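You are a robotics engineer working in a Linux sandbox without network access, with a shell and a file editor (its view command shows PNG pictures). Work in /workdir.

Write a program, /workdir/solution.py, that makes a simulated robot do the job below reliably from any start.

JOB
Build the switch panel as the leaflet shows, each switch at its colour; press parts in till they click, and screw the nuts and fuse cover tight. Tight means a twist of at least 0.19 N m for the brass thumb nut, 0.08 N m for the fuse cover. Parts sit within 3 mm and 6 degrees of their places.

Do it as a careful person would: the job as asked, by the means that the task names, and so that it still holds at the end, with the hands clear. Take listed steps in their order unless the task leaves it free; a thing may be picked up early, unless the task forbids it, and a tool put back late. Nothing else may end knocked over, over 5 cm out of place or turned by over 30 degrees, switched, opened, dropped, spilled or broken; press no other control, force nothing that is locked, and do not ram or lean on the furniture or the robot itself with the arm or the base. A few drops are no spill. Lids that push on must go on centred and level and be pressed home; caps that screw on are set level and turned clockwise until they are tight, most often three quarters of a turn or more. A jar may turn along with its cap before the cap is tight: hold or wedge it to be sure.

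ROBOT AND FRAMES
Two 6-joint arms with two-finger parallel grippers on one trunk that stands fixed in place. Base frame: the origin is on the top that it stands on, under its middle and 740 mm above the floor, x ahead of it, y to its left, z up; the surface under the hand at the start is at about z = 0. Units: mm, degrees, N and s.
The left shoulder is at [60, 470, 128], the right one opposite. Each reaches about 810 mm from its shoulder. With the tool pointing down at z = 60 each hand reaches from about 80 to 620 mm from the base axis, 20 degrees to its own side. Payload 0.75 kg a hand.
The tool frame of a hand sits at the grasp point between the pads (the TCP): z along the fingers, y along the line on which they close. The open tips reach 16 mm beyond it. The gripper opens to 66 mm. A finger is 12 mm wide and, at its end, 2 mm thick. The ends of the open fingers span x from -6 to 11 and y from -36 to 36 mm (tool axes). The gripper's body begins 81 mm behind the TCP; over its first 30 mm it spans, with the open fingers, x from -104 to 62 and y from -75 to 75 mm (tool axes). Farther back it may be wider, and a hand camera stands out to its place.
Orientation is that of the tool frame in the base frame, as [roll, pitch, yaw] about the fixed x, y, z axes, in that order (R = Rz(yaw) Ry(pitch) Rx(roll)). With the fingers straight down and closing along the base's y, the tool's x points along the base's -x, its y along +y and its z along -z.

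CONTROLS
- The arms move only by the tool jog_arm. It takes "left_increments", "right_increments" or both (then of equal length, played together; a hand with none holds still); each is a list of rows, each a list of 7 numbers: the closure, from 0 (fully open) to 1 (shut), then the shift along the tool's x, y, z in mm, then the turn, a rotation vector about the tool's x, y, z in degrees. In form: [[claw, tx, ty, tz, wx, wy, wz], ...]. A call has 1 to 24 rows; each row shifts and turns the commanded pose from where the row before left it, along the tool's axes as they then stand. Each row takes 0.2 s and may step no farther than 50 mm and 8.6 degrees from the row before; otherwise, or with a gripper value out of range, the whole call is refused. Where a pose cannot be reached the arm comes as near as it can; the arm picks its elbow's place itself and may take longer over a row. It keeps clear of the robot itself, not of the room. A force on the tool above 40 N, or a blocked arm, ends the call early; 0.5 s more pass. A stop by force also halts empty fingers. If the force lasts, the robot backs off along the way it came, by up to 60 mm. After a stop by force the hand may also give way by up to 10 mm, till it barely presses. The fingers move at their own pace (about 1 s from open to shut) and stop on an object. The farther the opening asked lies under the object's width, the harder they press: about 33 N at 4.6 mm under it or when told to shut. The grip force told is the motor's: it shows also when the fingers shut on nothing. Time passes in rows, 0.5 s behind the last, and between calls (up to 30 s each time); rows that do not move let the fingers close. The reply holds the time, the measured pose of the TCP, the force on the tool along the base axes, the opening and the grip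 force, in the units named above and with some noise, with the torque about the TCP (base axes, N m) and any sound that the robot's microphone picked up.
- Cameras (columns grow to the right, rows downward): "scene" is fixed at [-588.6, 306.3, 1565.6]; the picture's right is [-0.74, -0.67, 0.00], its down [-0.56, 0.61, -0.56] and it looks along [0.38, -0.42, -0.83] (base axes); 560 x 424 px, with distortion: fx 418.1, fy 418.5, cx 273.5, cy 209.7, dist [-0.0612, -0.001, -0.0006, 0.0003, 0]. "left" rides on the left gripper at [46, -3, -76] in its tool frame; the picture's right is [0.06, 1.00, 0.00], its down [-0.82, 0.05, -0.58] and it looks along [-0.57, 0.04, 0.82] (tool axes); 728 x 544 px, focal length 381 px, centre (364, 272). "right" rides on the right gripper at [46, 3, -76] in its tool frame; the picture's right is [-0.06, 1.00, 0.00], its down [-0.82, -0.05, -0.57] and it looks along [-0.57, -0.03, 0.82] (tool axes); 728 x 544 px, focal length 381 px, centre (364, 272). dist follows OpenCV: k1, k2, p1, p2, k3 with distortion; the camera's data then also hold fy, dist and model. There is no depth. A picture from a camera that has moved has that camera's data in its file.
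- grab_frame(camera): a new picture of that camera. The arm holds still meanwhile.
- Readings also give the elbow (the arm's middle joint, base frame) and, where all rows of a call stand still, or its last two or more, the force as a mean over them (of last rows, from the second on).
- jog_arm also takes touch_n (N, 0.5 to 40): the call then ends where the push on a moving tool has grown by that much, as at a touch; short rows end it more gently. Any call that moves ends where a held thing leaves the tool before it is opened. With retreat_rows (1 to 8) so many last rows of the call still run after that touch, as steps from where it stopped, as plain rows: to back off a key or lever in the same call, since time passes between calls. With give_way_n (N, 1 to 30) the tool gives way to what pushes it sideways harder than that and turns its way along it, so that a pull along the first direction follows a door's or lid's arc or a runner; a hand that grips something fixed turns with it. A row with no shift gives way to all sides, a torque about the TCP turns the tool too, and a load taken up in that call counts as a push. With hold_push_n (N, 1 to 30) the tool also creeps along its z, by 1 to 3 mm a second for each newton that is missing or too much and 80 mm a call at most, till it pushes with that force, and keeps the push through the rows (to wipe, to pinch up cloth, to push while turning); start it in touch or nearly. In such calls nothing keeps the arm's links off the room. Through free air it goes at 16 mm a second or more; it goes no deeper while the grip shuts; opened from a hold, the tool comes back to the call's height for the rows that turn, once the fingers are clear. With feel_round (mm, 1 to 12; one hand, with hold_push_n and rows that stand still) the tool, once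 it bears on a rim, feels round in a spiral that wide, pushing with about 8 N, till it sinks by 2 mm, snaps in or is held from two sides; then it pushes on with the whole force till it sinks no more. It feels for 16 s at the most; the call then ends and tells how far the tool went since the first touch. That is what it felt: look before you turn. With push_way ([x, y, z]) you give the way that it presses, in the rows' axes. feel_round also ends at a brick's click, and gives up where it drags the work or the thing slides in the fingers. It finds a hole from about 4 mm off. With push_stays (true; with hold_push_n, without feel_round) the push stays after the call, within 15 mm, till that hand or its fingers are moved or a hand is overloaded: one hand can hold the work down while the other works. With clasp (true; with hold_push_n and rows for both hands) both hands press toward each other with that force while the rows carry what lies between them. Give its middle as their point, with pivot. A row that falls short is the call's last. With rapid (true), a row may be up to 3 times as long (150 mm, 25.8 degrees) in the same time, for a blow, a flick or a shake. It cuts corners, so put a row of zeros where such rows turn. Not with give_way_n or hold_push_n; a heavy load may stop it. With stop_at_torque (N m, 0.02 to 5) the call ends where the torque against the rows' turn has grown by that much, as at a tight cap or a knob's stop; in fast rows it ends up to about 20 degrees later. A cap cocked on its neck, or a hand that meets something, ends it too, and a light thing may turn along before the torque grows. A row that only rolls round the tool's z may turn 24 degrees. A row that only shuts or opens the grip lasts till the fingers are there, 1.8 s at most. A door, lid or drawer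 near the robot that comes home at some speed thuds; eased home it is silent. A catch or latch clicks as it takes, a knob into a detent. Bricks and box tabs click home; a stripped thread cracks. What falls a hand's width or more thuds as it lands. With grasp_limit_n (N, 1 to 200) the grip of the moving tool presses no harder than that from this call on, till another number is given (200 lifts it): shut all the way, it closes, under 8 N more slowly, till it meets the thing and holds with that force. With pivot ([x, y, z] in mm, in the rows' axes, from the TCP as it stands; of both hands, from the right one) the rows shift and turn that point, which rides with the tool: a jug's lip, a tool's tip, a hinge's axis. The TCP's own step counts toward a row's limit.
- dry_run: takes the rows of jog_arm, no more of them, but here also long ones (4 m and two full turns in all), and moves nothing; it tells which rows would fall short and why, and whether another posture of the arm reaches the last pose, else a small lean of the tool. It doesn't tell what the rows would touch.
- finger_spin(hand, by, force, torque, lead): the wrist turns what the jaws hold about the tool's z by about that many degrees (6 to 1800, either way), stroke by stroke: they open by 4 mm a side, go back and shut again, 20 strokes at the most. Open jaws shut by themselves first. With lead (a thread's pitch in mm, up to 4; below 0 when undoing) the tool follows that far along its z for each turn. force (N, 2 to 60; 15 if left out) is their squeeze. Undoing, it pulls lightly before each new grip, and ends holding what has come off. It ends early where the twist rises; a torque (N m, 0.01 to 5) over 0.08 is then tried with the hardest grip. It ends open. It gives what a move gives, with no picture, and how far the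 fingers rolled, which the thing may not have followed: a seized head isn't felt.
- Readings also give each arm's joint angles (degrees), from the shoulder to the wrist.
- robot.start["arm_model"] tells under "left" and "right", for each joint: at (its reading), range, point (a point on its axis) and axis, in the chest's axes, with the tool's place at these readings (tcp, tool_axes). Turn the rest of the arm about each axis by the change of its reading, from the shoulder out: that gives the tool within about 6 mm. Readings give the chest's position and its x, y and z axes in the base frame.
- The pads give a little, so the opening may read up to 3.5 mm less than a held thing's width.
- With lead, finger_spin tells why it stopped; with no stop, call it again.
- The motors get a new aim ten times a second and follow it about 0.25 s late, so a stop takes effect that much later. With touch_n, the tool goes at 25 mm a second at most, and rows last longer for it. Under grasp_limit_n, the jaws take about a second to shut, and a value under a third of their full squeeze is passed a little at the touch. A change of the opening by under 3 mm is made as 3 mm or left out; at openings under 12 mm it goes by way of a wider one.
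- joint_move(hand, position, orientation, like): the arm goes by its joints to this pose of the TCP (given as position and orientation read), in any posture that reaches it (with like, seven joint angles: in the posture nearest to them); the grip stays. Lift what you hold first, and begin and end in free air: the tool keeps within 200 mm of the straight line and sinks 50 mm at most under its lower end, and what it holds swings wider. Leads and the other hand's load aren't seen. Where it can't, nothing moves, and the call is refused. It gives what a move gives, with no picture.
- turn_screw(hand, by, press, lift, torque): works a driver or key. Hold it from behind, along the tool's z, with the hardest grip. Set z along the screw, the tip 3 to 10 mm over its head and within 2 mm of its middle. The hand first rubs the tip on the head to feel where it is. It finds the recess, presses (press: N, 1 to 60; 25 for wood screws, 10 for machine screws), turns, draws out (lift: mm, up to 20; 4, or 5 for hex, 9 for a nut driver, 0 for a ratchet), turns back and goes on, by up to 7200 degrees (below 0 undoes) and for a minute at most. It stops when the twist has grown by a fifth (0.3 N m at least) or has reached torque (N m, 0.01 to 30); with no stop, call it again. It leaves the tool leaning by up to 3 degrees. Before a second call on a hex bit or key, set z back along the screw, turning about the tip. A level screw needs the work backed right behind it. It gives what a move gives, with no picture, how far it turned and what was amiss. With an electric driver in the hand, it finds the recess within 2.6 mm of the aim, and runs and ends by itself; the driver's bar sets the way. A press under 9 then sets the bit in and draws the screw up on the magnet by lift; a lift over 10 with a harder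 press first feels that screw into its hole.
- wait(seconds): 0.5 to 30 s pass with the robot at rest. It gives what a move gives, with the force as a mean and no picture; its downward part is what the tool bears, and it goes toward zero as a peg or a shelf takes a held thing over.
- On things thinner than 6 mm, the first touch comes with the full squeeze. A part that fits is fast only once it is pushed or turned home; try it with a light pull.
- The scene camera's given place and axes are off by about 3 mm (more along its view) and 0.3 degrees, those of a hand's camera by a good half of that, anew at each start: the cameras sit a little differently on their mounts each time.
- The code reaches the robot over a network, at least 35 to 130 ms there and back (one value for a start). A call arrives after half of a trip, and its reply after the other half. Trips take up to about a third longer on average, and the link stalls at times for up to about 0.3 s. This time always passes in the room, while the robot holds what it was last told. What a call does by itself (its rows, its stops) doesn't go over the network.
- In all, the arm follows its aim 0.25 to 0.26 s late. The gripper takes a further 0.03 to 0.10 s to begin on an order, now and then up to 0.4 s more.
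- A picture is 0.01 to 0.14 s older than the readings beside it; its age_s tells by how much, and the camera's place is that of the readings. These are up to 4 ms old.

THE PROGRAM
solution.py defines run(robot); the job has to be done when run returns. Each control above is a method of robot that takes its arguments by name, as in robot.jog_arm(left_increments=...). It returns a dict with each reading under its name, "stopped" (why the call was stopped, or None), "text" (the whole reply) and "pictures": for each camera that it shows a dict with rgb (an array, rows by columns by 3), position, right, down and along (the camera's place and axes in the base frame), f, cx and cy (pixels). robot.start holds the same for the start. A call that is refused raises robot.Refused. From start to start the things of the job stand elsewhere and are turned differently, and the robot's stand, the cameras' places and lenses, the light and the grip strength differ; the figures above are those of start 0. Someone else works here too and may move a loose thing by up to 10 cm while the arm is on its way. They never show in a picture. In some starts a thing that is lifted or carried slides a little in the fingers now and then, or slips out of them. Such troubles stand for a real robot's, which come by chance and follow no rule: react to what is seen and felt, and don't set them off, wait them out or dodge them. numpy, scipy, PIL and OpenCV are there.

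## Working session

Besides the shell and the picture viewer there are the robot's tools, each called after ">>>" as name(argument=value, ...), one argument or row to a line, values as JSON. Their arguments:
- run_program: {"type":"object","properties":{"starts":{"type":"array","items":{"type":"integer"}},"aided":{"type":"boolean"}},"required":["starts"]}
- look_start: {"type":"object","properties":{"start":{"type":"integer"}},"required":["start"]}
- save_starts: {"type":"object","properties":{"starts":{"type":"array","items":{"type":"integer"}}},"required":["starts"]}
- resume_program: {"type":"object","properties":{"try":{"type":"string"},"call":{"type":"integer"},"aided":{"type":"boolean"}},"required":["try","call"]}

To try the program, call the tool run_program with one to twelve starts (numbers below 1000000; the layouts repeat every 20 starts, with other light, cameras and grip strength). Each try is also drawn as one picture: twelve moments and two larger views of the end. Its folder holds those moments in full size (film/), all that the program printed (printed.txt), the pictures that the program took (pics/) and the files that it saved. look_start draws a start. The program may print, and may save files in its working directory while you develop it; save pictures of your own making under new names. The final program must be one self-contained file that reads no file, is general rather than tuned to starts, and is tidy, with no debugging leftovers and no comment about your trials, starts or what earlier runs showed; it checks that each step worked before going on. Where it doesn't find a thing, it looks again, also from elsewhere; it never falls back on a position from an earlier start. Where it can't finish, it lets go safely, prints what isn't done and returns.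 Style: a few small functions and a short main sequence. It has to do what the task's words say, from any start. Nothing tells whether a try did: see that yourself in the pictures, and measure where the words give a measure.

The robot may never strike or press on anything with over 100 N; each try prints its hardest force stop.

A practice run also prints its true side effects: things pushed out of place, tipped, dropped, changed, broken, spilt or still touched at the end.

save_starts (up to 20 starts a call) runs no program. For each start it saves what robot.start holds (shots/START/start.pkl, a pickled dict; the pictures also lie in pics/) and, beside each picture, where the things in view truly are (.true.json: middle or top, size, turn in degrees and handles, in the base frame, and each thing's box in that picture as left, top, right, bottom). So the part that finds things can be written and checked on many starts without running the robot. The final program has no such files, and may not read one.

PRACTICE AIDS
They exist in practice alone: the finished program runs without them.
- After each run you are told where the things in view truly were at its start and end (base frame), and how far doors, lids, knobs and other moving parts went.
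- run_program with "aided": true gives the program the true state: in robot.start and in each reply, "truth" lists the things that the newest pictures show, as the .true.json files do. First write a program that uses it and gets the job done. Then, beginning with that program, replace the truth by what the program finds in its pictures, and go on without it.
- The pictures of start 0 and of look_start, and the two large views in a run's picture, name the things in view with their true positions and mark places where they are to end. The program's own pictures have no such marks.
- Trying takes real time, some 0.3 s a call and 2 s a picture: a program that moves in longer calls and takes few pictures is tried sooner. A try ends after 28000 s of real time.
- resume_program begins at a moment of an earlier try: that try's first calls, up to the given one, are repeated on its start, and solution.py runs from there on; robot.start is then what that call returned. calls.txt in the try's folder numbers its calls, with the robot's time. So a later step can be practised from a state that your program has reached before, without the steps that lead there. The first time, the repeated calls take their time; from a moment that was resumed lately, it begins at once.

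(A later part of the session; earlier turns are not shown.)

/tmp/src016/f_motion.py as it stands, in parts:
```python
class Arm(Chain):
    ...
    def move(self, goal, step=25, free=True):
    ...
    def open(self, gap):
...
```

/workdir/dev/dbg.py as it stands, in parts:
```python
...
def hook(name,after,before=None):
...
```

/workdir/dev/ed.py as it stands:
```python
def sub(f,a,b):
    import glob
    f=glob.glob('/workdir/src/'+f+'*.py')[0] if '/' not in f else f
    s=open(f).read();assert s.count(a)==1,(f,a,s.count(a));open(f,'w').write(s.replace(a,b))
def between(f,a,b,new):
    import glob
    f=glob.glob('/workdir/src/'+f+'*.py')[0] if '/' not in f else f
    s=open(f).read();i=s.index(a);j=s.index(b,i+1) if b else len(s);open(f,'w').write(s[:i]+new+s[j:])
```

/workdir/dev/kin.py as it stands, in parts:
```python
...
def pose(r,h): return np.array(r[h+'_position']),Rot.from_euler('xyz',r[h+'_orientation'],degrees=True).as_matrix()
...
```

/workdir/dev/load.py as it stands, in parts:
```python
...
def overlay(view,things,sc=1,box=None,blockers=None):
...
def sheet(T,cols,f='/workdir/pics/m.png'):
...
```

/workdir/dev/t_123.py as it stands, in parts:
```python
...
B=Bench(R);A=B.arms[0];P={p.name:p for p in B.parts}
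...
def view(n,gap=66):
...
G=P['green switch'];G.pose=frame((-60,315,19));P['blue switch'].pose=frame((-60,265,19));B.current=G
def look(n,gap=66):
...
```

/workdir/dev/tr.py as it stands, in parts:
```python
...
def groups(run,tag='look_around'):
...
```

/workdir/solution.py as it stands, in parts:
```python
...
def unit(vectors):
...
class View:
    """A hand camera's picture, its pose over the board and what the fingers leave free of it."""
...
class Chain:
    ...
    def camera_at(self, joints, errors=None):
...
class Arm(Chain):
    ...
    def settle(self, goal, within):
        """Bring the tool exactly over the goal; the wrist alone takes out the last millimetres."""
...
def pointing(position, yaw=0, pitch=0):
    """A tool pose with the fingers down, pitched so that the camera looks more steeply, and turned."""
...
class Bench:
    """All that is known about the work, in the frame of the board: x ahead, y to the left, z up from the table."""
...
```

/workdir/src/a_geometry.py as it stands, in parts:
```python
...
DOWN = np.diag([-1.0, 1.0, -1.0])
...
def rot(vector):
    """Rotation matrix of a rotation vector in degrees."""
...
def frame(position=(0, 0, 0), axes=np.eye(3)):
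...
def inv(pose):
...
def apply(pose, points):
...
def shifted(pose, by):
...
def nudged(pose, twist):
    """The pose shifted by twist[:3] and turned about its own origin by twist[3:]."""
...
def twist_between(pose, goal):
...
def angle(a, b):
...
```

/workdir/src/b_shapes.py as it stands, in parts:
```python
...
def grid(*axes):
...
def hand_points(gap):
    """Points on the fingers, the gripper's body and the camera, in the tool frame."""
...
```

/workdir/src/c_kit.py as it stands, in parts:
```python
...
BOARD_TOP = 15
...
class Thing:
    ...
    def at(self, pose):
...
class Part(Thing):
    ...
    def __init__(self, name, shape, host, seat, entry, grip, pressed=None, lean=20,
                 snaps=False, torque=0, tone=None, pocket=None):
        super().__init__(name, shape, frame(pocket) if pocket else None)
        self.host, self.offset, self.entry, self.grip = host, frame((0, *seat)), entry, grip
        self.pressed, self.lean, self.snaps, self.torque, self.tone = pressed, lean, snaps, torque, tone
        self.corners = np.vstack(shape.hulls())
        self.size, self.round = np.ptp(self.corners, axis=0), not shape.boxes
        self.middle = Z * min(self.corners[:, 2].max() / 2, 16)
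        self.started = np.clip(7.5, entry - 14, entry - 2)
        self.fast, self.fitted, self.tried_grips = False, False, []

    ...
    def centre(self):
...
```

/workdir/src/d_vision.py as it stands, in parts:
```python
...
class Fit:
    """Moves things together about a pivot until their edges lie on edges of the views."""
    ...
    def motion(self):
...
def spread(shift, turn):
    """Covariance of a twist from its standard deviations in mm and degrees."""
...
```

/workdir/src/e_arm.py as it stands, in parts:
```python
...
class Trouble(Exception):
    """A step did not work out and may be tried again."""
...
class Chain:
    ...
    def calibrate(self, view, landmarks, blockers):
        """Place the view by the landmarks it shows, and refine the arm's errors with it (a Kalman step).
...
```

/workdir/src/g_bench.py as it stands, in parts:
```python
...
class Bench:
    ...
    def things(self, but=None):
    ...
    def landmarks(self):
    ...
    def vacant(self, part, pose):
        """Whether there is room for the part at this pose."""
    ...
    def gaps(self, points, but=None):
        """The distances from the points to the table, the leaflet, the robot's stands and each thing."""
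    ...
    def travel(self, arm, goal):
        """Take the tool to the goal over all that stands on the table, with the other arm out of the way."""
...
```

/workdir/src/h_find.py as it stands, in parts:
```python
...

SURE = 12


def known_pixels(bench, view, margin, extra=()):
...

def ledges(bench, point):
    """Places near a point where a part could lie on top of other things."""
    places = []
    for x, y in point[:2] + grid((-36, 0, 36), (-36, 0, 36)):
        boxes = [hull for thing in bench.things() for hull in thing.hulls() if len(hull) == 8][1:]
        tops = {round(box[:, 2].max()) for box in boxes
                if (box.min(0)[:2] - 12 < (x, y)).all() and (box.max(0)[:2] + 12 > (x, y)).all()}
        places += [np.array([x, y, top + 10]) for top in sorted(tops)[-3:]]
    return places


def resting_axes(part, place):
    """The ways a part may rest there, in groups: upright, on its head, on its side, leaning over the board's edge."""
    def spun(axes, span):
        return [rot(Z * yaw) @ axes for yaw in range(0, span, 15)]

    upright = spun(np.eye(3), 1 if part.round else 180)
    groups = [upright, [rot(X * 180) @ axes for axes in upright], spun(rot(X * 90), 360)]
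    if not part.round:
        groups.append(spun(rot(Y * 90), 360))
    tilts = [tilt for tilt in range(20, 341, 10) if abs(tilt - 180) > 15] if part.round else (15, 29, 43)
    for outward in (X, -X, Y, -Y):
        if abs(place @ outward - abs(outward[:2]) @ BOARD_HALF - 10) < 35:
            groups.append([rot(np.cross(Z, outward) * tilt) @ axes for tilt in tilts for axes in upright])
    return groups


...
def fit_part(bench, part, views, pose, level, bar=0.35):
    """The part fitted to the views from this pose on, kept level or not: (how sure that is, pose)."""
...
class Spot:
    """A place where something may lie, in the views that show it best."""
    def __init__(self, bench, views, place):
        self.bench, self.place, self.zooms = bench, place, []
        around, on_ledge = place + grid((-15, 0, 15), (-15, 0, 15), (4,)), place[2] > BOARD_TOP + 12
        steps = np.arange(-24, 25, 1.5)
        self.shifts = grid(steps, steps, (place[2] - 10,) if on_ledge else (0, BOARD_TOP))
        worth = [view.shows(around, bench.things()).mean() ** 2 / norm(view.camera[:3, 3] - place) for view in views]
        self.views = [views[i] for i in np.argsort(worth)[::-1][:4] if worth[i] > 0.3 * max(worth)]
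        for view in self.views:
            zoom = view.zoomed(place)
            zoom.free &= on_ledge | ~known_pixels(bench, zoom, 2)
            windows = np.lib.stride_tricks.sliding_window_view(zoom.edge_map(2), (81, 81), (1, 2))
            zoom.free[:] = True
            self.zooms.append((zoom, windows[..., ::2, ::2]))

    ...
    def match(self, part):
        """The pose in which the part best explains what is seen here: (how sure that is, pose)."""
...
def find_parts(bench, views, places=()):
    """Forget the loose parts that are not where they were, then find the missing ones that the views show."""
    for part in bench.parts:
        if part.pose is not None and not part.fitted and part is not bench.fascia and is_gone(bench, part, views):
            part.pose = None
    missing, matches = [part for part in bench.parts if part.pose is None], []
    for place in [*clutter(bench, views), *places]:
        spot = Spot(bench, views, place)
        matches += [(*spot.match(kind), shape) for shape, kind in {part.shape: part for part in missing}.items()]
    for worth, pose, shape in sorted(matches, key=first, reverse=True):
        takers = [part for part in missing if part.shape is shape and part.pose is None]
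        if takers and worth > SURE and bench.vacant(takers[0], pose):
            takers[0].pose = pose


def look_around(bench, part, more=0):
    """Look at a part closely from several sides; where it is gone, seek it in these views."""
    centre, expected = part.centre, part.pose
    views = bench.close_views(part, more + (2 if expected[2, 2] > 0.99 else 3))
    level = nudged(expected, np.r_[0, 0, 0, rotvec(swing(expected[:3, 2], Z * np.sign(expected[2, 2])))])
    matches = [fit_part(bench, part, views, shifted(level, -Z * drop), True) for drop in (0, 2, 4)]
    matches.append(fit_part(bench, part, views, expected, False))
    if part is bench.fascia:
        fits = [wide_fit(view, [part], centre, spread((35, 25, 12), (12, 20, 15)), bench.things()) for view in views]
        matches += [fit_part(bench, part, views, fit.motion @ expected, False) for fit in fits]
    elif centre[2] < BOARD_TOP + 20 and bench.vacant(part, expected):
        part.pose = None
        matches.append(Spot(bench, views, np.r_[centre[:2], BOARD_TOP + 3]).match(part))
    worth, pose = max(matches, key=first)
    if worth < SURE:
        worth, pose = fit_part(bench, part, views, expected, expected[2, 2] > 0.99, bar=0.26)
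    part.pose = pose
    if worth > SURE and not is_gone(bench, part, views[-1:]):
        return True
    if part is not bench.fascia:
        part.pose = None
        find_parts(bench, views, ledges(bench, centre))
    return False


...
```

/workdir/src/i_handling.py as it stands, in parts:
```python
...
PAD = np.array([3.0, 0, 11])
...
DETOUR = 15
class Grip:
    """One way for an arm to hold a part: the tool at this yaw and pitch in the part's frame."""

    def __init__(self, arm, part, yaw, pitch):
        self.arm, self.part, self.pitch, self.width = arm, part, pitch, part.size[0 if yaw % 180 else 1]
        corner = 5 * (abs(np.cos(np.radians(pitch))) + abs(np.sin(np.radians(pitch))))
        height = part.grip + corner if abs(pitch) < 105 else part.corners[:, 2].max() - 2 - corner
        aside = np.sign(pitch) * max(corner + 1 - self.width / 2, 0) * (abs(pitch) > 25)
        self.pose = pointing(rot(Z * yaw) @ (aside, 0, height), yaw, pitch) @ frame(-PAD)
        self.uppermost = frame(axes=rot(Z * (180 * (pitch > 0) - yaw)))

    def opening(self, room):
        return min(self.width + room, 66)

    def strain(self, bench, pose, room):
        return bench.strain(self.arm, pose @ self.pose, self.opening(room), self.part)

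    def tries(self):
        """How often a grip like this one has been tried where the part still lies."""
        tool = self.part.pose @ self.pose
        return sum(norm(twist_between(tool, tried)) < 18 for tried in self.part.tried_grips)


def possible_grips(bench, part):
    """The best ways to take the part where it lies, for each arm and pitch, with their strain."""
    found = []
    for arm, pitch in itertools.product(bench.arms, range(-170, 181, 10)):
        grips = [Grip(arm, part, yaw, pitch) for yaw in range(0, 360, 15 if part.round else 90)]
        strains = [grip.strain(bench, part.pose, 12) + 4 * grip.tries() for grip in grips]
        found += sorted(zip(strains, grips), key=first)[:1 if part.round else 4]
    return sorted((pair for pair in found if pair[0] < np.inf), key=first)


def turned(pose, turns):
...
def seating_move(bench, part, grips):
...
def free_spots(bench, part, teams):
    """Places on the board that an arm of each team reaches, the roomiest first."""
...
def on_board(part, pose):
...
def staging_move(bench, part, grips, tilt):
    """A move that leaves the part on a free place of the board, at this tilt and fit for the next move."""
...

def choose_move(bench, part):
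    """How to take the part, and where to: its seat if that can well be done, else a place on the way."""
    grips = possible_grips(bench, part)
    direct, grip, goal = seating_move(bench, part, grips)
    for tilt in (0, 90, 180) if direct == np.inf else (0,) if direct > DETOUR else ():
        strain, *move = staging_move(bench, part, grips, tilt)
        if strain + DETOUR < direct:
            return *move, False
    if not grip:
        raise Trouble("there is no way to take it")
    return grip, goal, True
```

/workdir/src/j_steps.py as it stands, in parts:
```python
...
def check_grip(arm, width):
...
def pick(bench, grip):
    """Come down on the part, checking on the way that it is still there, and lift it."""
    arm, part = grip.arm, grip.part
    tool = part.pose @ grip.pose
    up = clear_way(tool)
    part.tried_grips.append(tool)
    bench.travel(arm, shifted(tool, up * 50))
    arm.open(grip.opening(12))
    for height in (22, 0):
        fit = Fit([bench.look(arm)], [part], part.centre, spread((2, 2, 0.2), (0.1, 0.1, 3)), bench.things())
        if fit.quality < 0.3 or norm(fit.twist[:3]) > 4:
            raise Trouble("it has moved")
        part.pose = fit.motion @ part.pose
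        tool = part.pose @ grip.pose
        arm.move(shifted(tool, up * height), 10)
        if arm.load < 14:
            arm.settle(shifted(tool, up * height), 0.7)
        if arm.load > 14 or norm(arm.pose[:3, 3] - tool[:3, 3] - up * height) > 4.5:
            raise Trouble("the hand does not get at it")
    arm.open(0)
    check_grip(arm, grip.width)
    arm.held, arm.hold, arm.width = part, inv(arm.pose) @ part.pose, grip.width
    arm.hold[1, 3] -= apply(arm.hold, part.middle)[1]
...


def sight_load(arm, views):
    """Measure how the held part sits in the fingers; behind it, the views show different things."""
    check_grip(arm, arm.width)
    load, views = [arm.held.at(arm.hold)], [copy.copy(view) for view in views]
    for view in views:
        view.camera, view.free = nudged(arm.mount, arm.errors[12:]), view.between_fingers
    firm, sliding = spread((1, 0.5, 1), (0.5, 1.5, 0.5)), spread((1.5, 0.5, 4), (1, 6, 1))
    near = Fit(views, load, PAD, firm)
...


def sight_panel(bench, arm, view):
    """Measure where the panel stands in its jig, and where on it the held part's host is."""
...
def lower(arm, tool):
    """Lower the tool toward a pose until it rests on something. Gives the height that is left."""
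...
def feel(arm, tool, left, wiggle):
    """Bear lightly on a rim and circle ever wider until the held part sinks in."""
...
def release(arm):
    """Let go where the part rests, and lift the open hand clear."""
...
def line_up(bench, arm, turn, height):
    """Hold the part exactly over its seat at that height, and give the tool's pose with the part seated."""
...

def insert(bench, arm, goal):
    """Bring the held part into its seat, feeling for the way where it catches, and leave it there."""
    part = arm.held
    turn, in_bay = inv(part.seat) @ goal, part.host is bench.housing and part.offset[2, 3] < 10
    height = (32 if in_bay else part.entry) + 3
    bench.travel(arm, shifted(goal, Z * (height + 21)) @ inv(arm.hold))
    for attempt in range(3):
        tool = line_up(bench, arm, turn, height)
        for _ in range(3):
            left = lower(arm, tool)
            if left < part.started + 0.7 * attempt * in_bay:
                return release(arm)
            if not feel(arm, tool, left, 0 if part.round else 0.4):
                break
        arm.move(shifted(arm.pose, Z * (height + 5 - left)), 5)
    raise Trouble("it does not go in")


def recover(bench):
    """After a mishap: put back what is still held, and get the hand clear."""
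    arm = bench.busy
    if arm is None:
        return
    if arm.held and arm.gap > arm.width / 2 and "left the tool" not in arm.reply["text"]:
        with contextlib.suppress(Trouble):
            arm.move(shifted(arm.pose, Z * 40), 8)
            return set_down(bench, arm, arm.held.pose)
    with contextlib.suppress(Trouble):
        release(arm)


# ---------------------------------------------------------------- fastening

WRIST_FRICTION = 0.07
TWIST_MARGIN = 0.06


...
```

View /workdir/pics/m.png

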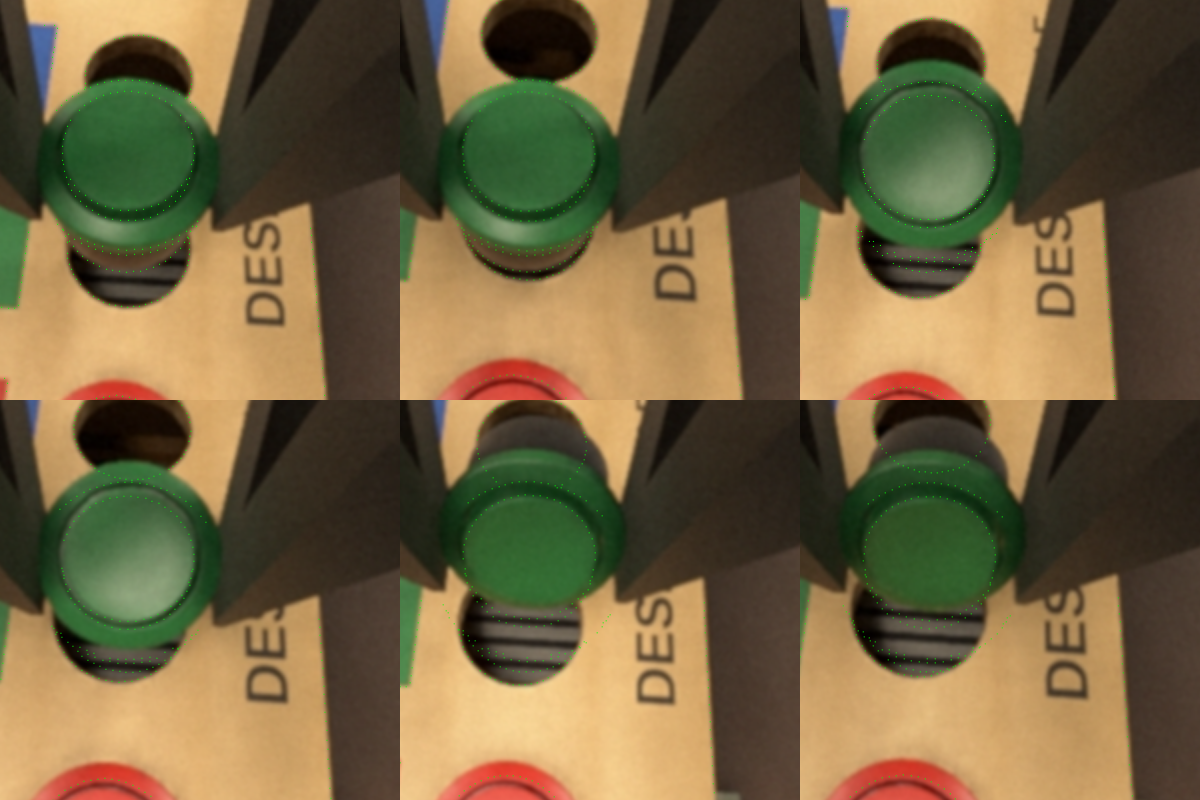

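```bash
cd /workdir; ./lg 020_start106 | grep -v "^ look" | sed -n '/== blue switch/,/== knob/p' | cut -c1-100 | grep "seen\|lowered\|FEEL\|move"; cat > dev/t_123b.py <<'E'
__name__='x';exec(open('/workdir/dev/t_123.py').read())
for n in(760,762,765,767): v=view(n);A.calibrate(v,B.landmarks(),B.things())
A.held,A.width=G,22.9;A.hold=inv(Grip(A,G,0,0).pose);T=[]
sight_load(A,[view(791,21.5),view(793,21.5)]);H0=A.hold
for ns in((793,795),(809,811),(828,830),(861,863)):
    views=[view(n,21.5) for n in ns]
    for v in views: v.camera,v.free=nudged(A.mount,A.errors[12:]),v.between_fingers
    t0=time.time();R_=[]
    for a in range(-60,121,12):
        load=[G.at(frame(PAD,rot(Y*-a))@frame(-PAD)@H0)];C=spread((2.5,.5,3),(1,6,1))
        f=Fit(views,load,PAD,C,(),(8,5,2.5,1.2));R_.append((f.evidence,f.quality,f.motion@load[0].pose))
    print(ns,'%.1fs'%(time.time()-t0),' '.join('%.0f:%.0f/%.2f'%(twist_between(H0,p)[4],e,q) for e,q,p in R_))
    P_=max(R_,key=first)[2];print('   ',apply(P_,Z*21)-PAD);T.append(overlay(views[1],[G.at(P_)],2,(PAD,300)))
sheet(T,4)
E
python dev/t_123b.py
```

```text
 seen True [-60. 265.2 19.1] tilt 0 yaw -0 proud inf 
 move left pitch 0 final [-64.9 32.4 39.] tilt 0 yaw -45
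 lowered [-1.1 0.8 12. 0.1 -0. -0.3] [-0.4 1.7 7.4]
 FEEL True [-0.5 -1.1 8.5 -0.3 -0.3 -0.4] [-0.5 -3.8 1.1]
 lowered [-0.4 -1.3 6.5 -0.6 -0. -0.1] [-0.4 -2.4 9.6]
 seen True [-66.1 34.9 46.2] tilt 14 yaw -44 proud inf 
 move right pitch 10 final [-65. 32.4 39.] tilt 0 yaw -45
 lowered [-0. -0.9 4.2 0. 0.1 -0.1] [-0.9 0.6 8.3]
 seen True [-65.5 32.7 39.9] tilt 0 yaw -45 proud 0.91 
 lowered [0.9 0.3 -0.3 0.3 -0.2 -0.1] [0.9 0.6 9.5]
 seen True [-65.3 32.6 38.8] tilt 0 yaw -45 proud -0.22 
[-333.26  -10.48   -2.24    0.29    0.27   -0.84   -0.08   -0.31   -0.17   -2.37   -1.7     4.34    0.24   -0.21    0.27   -0.11   -0.06    0.03] [ 0.21  0.17  1.83 -0.   -0.    0.  ]
(793, 795) 0.2s 25:-2/0.34 21:13/0.39 1:85/0.60 1:88/0.60 -0:105/0.65 -0:100/0.65 -1:101/0.66 -4:71/0.59 -27:25/0.47 -35:23/0.45 -36:22/0.44 -50:-3/0.34 -54:-3/0.34 -92:-41/0.22 -120:-6/0.32 -124:4/0.36
    [-0.26 -0.1  -0.87]
(809, 811) 0.2s 53:-40/0.23 24:-8/0.33 22:-1/0.35 2:42/0.47 -3:54/0.52 -4:55/0.53 -22:112/0.84 -22:103/0.83 -25:103/0.80 -26:98/0.78 -33:87/0.68 -67:8/0.37 -69:10/0.38 -88:-29/0.26 -107:-30/0.25 -121:6/0.37
    [ 0.2  -0.07 -2.19]
(828, 830) 0.2s 62:-13/0.30 39:-31/0.26 13:-11/0.32 1:-1/0.35 -9:25/0.45 -12:20/0.44 -31:37/0.52 -33:43/0.53 -38:46/0.52 -39:45/0.51 -59:88/0.60 -60:95/0.61 -60:100/0.63 -79:18/0.40 -84:3/0.36 -126:-13/0.31
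    [ 0.13 -0.16 -1.64]
(861, 863) 0.2s 47:-26/0.27 22:-7/0.33 13:15/0.39 11:9/0.38 7:12/0.38 2:6/0.37 -6:-4/0.34 -19:-0/0.35 -25:-9/0.31 -39:-12/0.30 -43:-16/0.30 -53:-21/0.29 -78:-31/0.26 -104:-21/0.28 -108:19/0.42 -121:-0/0.35
    [ 1.   -0.23  8.26]
```

View /workdir/pics/m.png

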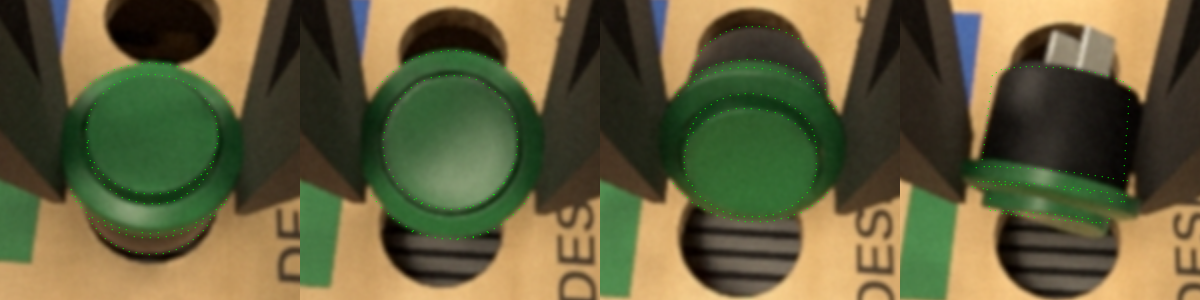

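```bash
cd /workdir; cat > dev/t_123c.py <<'E'
__name__='x';exec(open('/workdir/dev/t_123.py').read())
def lk(n): v=view(n);A.calibrate(v,B.landmarks(),B.things());return v
for n in(760,762,765,767): lk(n)
T=[]
def q(V,p): f=Fit(V,[G.at(p)],p[:3,3],spread(.01,.01),B.things(G),(1,));return '%.2f/%d'%(f.quality,f.count)
for ns in((845,848),(943,946),(959,962,964),(984,988)):
    G.pose=shifted(G.seat,Z*7);V=[lk(n) for n in ns];B.close_views=lambda *a:V;t0=time.time()
    r=look_around(B,G);print(ns,r,'%.0fs'%(time.time()-t0),G.pose is not None and (G.centre,G.pose[:3,2],q(V,G.pose)))
    T+=[overlay(v,[G] if G.pose is not None else [],1.5,(apply(v.camera,Z*180),300)) for v in V[:2]]
sheet(T,4)
E
python dev/t_123c.py | tail -n +2
```

```text
(845, 848) True 0s (array([-64.87,  63.9 ,  59.86]), array([-0., -0.,  1.]), '0.39/229')
(943, 946) True 0s (array([-64.31,  62.35,  59.62]), array([-0., -0.,  1.]), '0.34/217')
(959, 962, 964) False 13s False
(984, 988) True 0s (array([-63.66,  63.58,  59.59]), array([0., 0., 1.]), '0.36/214')
```

View /workdir/pics/m.png

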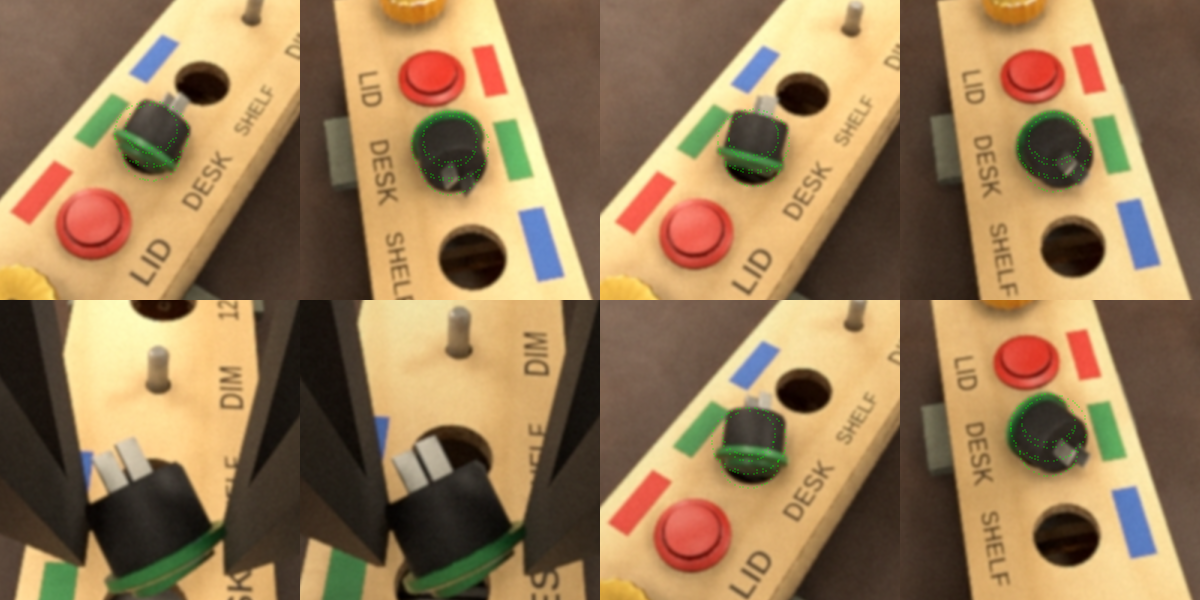

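```bash
cd /workdir; python - <<'E'
exec(open('dev/ed.py').read())
sub('j_','''def sight_load(arm, views):
    """Measure how the held part sits in the fingers; behind it, the views show different things."""
    check_grip(arm, arm.width)
    load, views = [arm.held.at(arm.hold)], [copy.copy(view) for view in views]
    for view in views:
        view.camera, view.free = nudged(arm.mount, arm.errors[12:]), view.between_fingers
''','''def hand_views(arm, views):
    """The views as seen in the tool's frame."""
    views = [copy.copy(view) for view in views]
    for view in views:
        view.camera, view.free = nudged(arm.mount, arm.errors[12:]), view.between_fingers
    return views


def sight_load(arm, views):
    """Measure how the held part sits in the fingers; behind it, the views show different things."""
    check_grip(arm, arm.width)
    load, views = [arm.held.at(arm.hold)], hand_views(arm, views)
''')
sub('j_','''def sight_panel(bench''','''def has_swung(bench, arm):
    """Lift the held part and see whether it has swung round between the fingers; if so, note how it sits now."""
    views = []
    for _ in range(2):
        arm.move(shifted(arm.pose, Z * 8), 5)
        views += hand_views(arm, [bench.look(arm)])
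    load, swinging = [arm.held.at(arm.hold)], spread((2.5, 0.5, 3), (1, 40, 1))
    fit = max((Fit(views, load, PAD, swinging, (), (8, 5, 2.5, 1.2), np.r_[0, 0, 0, Y * turn])
               for turn in range(-72, 73, 12)), key=lambda fit: fit.evidence)
    swung = fit.quality > 0.5 and abs(fit.twist[4]) > 8
    if swung:
        arm.hold = fit.motion @ arm.hold
    return swung


def sight_panel(bench''')
between('j_','def insert(bench, arm, goal):','def recover','''def insert(bench, arm, goal):
    """Bring the held part into its seat, feeling for the way where it catches, and leave it there."""
    part = arm.held
    in_bay = part.host is bench.housing and part.offset[2, 3] < 10
    turn, height = inv(part.seat) @ goal, (32 if in_bay else part.entry) + 3
    bench.travel(arm, shifted(goal, Z * (height + 21)) @ inv(arm.hold))
    for attempt in range(3):
        tool = line_up(bench, arm, turn, height)
        for _ in range(3):
            left = lower(arm, tool)
            if left < part.started + 0.7 * attempt * in_bay:
                return release(arm)
            if not feel(arm, tool, left, 0 if part.round else 0.4):
                break
        arm.move(shifted(arm.pose, Z * (height + 5 - left)), 5)
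        if part.round and has_swung(bench, arm):
            strain, goal = easiest_goal(bench, arm, [part.seat])
            if strain > DETOUR:
                break
            turn = inv(part.seat) @ goal
            bench.travel(arm, shifted(goal, Z * (height + 21)) @ inv(arm.hold))
    raise Trouble("it does not go in")


def put_back(bench, arm):
    """Set the held part down where it was taken from or, if it has swung too far for that, on a free place."""
    part = arm.held
    strain, goal = easiest_goal(bench, arm, [part.pose]) if part.round else (0, part.pose)
    if strain == np.inf:
        hanging = [pose for spot in free_spots(bench, part, [[arm]])[:3]
                   for pose in turned(on_board(part, frame(spot, DOWN @ arm.hold[:3, :3])), range(0, 360, 60))]
        _, goal = easiest_goal(bench, arm, [part.pose, *hanging])
    set_down(bench, arm, goal)


''')
sub('j_','return set_down(bench, arm, arm.held.pose)','return put_back(bench, arm)')
sub('i_','''def choose_move(bench''','''def easiest_goal(bench, arm, poses):
    """The round part that the arm holds at one of these poses, spun so as to strain least: (strain, pose)."""
    goals = [pose @ frame(axes=rot(Z * turn)) for pose in poses for turn in range(0, 360, 15)]
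    strains = [bench.strain(arm, shifted(goal, Z * 6) @ inv(arm.hold), arm.width + 7) for goal in goals]
    return min(zip(strains, goals), key=first)


def choose_move(bench''')
sub('h_','''def ledges(bench, point):
    """Places near a point where a part could lie on top of other things."""
    places = []
    for x, y in point[:2] + grid((-36, 0, 36), (-36, 0, 36)):''','''def ledges(bench, point, steps):
    """Places so many mm around a point where a part could lie on top of other things."""
    places = []
    for x, y in point[:2] + grid(steps, steps):''')
sub('h_','ledges(bench, centre))','ledges(bench, centre, (-36, 0, 36)))')
sub('h_','''    """The ways a part may rest there, in groups: upright, on its head, on its side, leaning over the board's edge."""''','''    """The ways a part may rest there, in groups: upright, on its head, on its side, askew in a hole or on an edge."""''')
sub('h_','''        groups.append(spun(rot(Y * 90), 360))
''','''        groups.append(spun(rot(Y * 90), 360))
    elif place[2] > LEDGE:
        groups += [spun(rot(X * tilt), 360) for tilt in (25, 55, 115, 140)]
''')
sub('h_','place[2] > BOARD_TOP + 12\n','place[2] > LEDGE\n')
sub('h_','SURE = 12\n','SURE = 12\nLEDGE = BOARD_TOP + 12\n')
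sub('h_','(place[2] - 10,) if on_ledge','(place[2] - 10, place[2] - 15) if on_ledge')
sub('h_','''def look_around(bench, part, more=0):''','''def second_guess(bench, part, views, expected):
    """For a part that does not show well where it is expected: it has clearly tumbled, or else is just faint."""
    places = ledges(bench, apply(expected, part.middle), (0,)) if part.round else ()
    tumbled = [Spot(bench, views, place).match(part) for place in places]
    faint = fit_part(bench, part, views, expected, expected[2, 2] > 0.99, bar=0.26)
    return max([faint, *(match for match in tumbled if match[0] > 3 * SURE)], key=first)


def look_around(bench, part, more=0):''')
sub('h_','''        worth, pose = fit_part(bench, part, views, expected, expected[2, 2] > 0.99, bar=0.26)
    part.pose = pose''','''        worth, pose = second_guess(bench, part, views, expected)
    part.pose = pose''')
sub('h_','''    elif centre[2] < BOARD_TOP + 20 and bench.vacant(part, expected):
        part.pose = None
        matches''','''    else:
        part.pose = None
        if centre[2] < BOARD_TOP + 20 and bench.vacant(part, expected):
            matches''')
E
cat > dev/t_123c.py <<'E'
__name__='x';exec(open('/workdir/dev/t_123.py').read())
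def lk(n): v=view(n);A.calibrate(v,B.landmarks(),B.things());return v
V0=[lk(n) for n in(760,762,765,767)]
T=[]
def q(V,p): f=Fit(V,[G.at(p)],p[:3,3],spread(.01,.01),B.things(G),(1,));return '%.2f/%d'%(f.quality,f.count)
for ns in((845,848),(943,946),(984,988)):
    G.pose=shifted(G.seat,Z*7);V=[lk(n) for n in ns];B.close_views=lambda *a:V;t0=time.time()
    r=look_around(B,G);print(ns,r,'%.0fs'%(time.time()-t0),G.pose is not None and (G.centre,G.pose[:3,2],q(V,G.pose)))
    T+=[overlay(v,[G] if G.pose is not None else [],1.5,(apply(v.camera,Z*180),200)) for v in V[:2]]
    B.arms[1].errors[:6]=A.errors[:6]
    try: g,goal,fin=choose_move(B,G);print(g.arm.side,g.pitch,goal[:3,3],angle(goal[:3,2],Z),fin)
    except Trouble as e: print(e)
sheet(T,6)
G.pose=frame((-60,315,19));A.held,A.width=G,22.9;A.hold=inv(Grip(A,G,0,0).pose);sight_load(A,[view(791,21.5),view(793,21.5)]);H0=A.hold;A.move=lambda *a:0
set_down=lambda B,a,g:print('  set down',g[:3,3],angle(g[:3,2],Z),'lean',angle((g@inv(a.hold))[:3,2],-Z))
for ns in([793,795],[809,811],[828,830]):
    B.look=lambda a:view(ns.pop(0),21.5);print(has_swung(B,A),twist_between(H0,A.hold),easiest_goal(B,A,[G.seat])[0]);put_back(B,A)
A.hold=frame(PAD,rot(Y*-15))@frame(-PAD)@A.hold;put_back(B,A)
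E
python dev/t_123c.py | tail -n +2; awk 'length>120{print FILENAME": "FNR": "length}' src/*.py
```

```text
(845, 848) True 1s (array([-64.81,  60.75,  65.62]), array([-0.  ,  0.97, -0.24]), '0.63/216')
there is no way to take it
(943, 946) True 1s (array([-63.47,  58.97,  67.23]), array([-0.25,  0.85, -0.47]), '0.65/201')
there is no way to take it
(984, 988) True 1s (array([-62.99,  60.02,  66.19]), array([-0.45,  0.85, -0.25]), '0.58/218')
there is no way to take it
False [0. 0. 0. 0. 0. 0.] 7.3831260166592845
  set down [-60. 315.  19.] 0.0 lean 2.99788387929206
True [ -7.48  -0.09  -2.9    0.27 -21.82   0.3 ] inf
  set down [-60. 315.  19.] 0.0 lean 24.806574014534817
True [-16.86  -0.41 -12.4    0.56 -59.46   0.88] inf
  set down [ 50.   300.    20.18] 62.445131316744586 lean 0.0
  set down [ 50.   300.    22.75] 77.44417504428222 lean 0.0
```

View /workdir/pics/m.png

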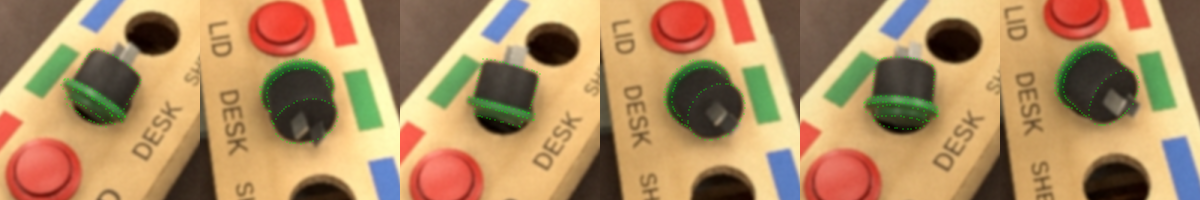

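```bash
cd /workdir; python - <<'E'
exec(open('dev/ed.py').read())
sub('i_','''    """One way for an arm to hold a part: the tool at this yaw and pitch in the part's frame."""

    def __init__(self, arm, part, yaw, pitch):
''','''    """One way for an arm to hold a part: the tool at this yaw and pitch in the part's frame.

    A cramped grip opens less and reaches less far over the part.
    """

    def __init__(self, arm, part, yaw, pitch, cramped=False):
''')
sub('i_','''yaw, pitch) @ frame(-PAD)
''','''yaw, pitch) @ frame(-PAD - 2.5 * cramped * Z)
        self.room = 7 if cramped else 12
''')
sub('i_','def possible_grips(bench, part):','def possible_grips(bench, part, cramped):')
sub('i_','grips = [Grip(arm, part, yaw, pitch) for yaw','grips = [Grip(arm, part, yaw, pitch, cramped) for yaw')
sub('i_','grip.strain(bench, part.pose, 12) + 4','grip.strain(bench, part.pose, grip.room) + 4')
sub('j_','grip.opening(12)','grip.opening(grip.room)')
between('i_','    grips = possible_grips(bench, part)\n',None,'''    for cramped in (False, True):
        grips = possible_grips(bench, part, cramped)
        direct, grip, goal = seating_move(bench, part, grips)
        for tilt in (0, 90, 180) if direct == np.inf else (0,) if direct > DETOUR else ():
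            strain, *move = staging_move(bench, part, grips, tilt)
            if strain + DETOUR < direct:
                return *move, False
        if grip:
            return grip, goal, True
    raise Trouble("there is no way to take it")
''')
sub('i_','shifted(goal, Z * 6) @ inv(arm.hold), arm.width + 7)','shifted(goal, Z * 10) @ inv(arm.hold), arm.width + 7)')
sub('j_','''            if left < part.started + 0.7 * attempt * in_bay:
''','''            on_fingers = left < part.entry - 3 and bench.gaps(apply(arm.pose, hand_points(arm.gap))).min() < 1
            if left < part.started + 0.7 * attempt * in_bay or on_fingers and part.round:
''')
sub('c_','self.started = np.clip(7.5, entry - 14, entry - 2)','self.started = np.clip(7.5, entry - 14, entry - 2)  # From this height over its seat it may be let go.')
E
python dev/t_123c.py | tail -n +2; awk 'length>120{print FILENAME": "FNR": "length}' src/*.py
```

```text
(845, 848) True 1s (array([-64.81,  60.75,  65.62]), array([-0.  ,  0.97, -0.24]), '0.63/216')
left 110 [ 50.   220.    26.45] 90.0 False
(943, 946) True 1s (array([-63.47,  58.97,  67.23]), array([-0.25,  0.85, -0.47]), '0.65/201')
left 120 [ 50.   220.    26.45] 90.0 False
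(984, 988) True 1s (array([-62.99,  60.02,  66.19]), array([-0.45,  0.85, -0.25]), '0.58/218')
left 110 [ 50.   220.    26.45] 90.0 False
False [0. 0. 0. 0. 0. 0.] 2.0184789225796895
  set down [-60. 315.  19.] 0.0 lean 2.99788387929206
True [ -7.48  -0.09  -2.9    0.27 -21.82   0.3 ] 4.803482742026423
  set down [-60. 315.  19.] 0.0 lean 24.806574014534817
True [-16.86  -0.41 -12.4    0.56 -59.46   0.88] inf
  set down [ 50.   300.    20.18] 62.445131316744586 lean 0.0
  set down [ 50.   300.    22.75] 77.44417504428222 lean 0.0
```

```bash
cd /workdir; cat > dev/x9.py <<'E'

RNG=np.random.default_rng();DROPPED=[]
hook('has_swung',lambda r,B,a:log('  SWUNG',r,twist_between(H[0],a.hold)),lambda B,a:H.__setitem__(0,a.hold))
hook('second_guess',lambda r,B,p,*a:log('  SECOND',r[0],ps(r[1])))
hook('easiest_goal',lambda r,*a:log('  EASIEST',r[0],ps(r[1])))
_lu=line_up
def line_up(B,arm,turn,height):
    tool=_lu(B,arm,turn,height);p=arm.held
    if p.round and RNG.random()<(0.5 if 'switch' in p.name else 0.25):
        d=rot(Z*(RNG.choice([0,180])+RNG.normal()*35))@unit(tool[:3,0]*(1,1,0))*RNG.uniform(1,2)
        tool=shifted(tool,d);arm.settle(shifted(tool,Z*height),.4);log('  INJECT off',d)
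    return tool
_pk=pick
def pick(B,g):
    _pk(B,g);arm=g.arm
    if not DROPPED and g.part is not B.fascia and RNG.random()<(0.12 if B.parts[7].fitted else 0.04):
        DROPPED.append(1);arm.move(shifted(arm.pose,unit((g.part.seat-g.part.pose)[:3,3]*(1,1,0))*RNG.uniform(0,50)));arm.open(arm.gap+8);arm.open(0);log('  INJECT drop',arm.pose[:3,3]);raise Trouble('injected drop')
E
./mk dev/x9.py; cat > /tmp/t.py <<'E'
import os;os.chdir('/tmp')
exec(open('/workdir/solution.py').read())
class R: start=pickle.load(open('/workdir/shots/123/start.pkl','rb'))
B=Bench(R);A=B.arms[0];G=B.parts[7];A.held=G;A.width=22.9;g=Grip(A,G,0,0);A.hold=inv(g.pose)
A.move=A.settle=A.open=lambda *a:0
B.look=lambda a:View(R.start['pictures']['left'],A.joints,A.mount,21)
_lu=lambda *a:pointing((0,0,60));_pk=lambda *a:0
for i in range(10): line_up(B,A,0,5)
try:
    for i in range(300): pick(B,g)
except Trouble as e: print(e)
print(has_swung(B,A),easiest_goal(B,A,[G.pose])[0]);v=B.look(A);v.camera=A.camera_at(A.joints);P=G.pose;G.pose=None;print(second_guess(B,G,[v],P)[0],second_guess(B,G,[],P)[0])
E
python /tmp/t.py; tail -5 /tmp/log.txt
```

```text
injected drop
False 0.13037472880560552
-0.0 -0.0
  INJECT drop [  7.7 133.5 274.5]
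  SWUNG False [0. 0. 0. 0. 0. 0.]
  EASIEST 0.13 [-60. 265.  19.] tilt 0 yaw -45
  SECOND -0.00 [-60.2 264.6  19. ] tilt 0 yaw -0
  SECOND -0.00 [-60. 265.  19.] tilt 0 yaw 0
```

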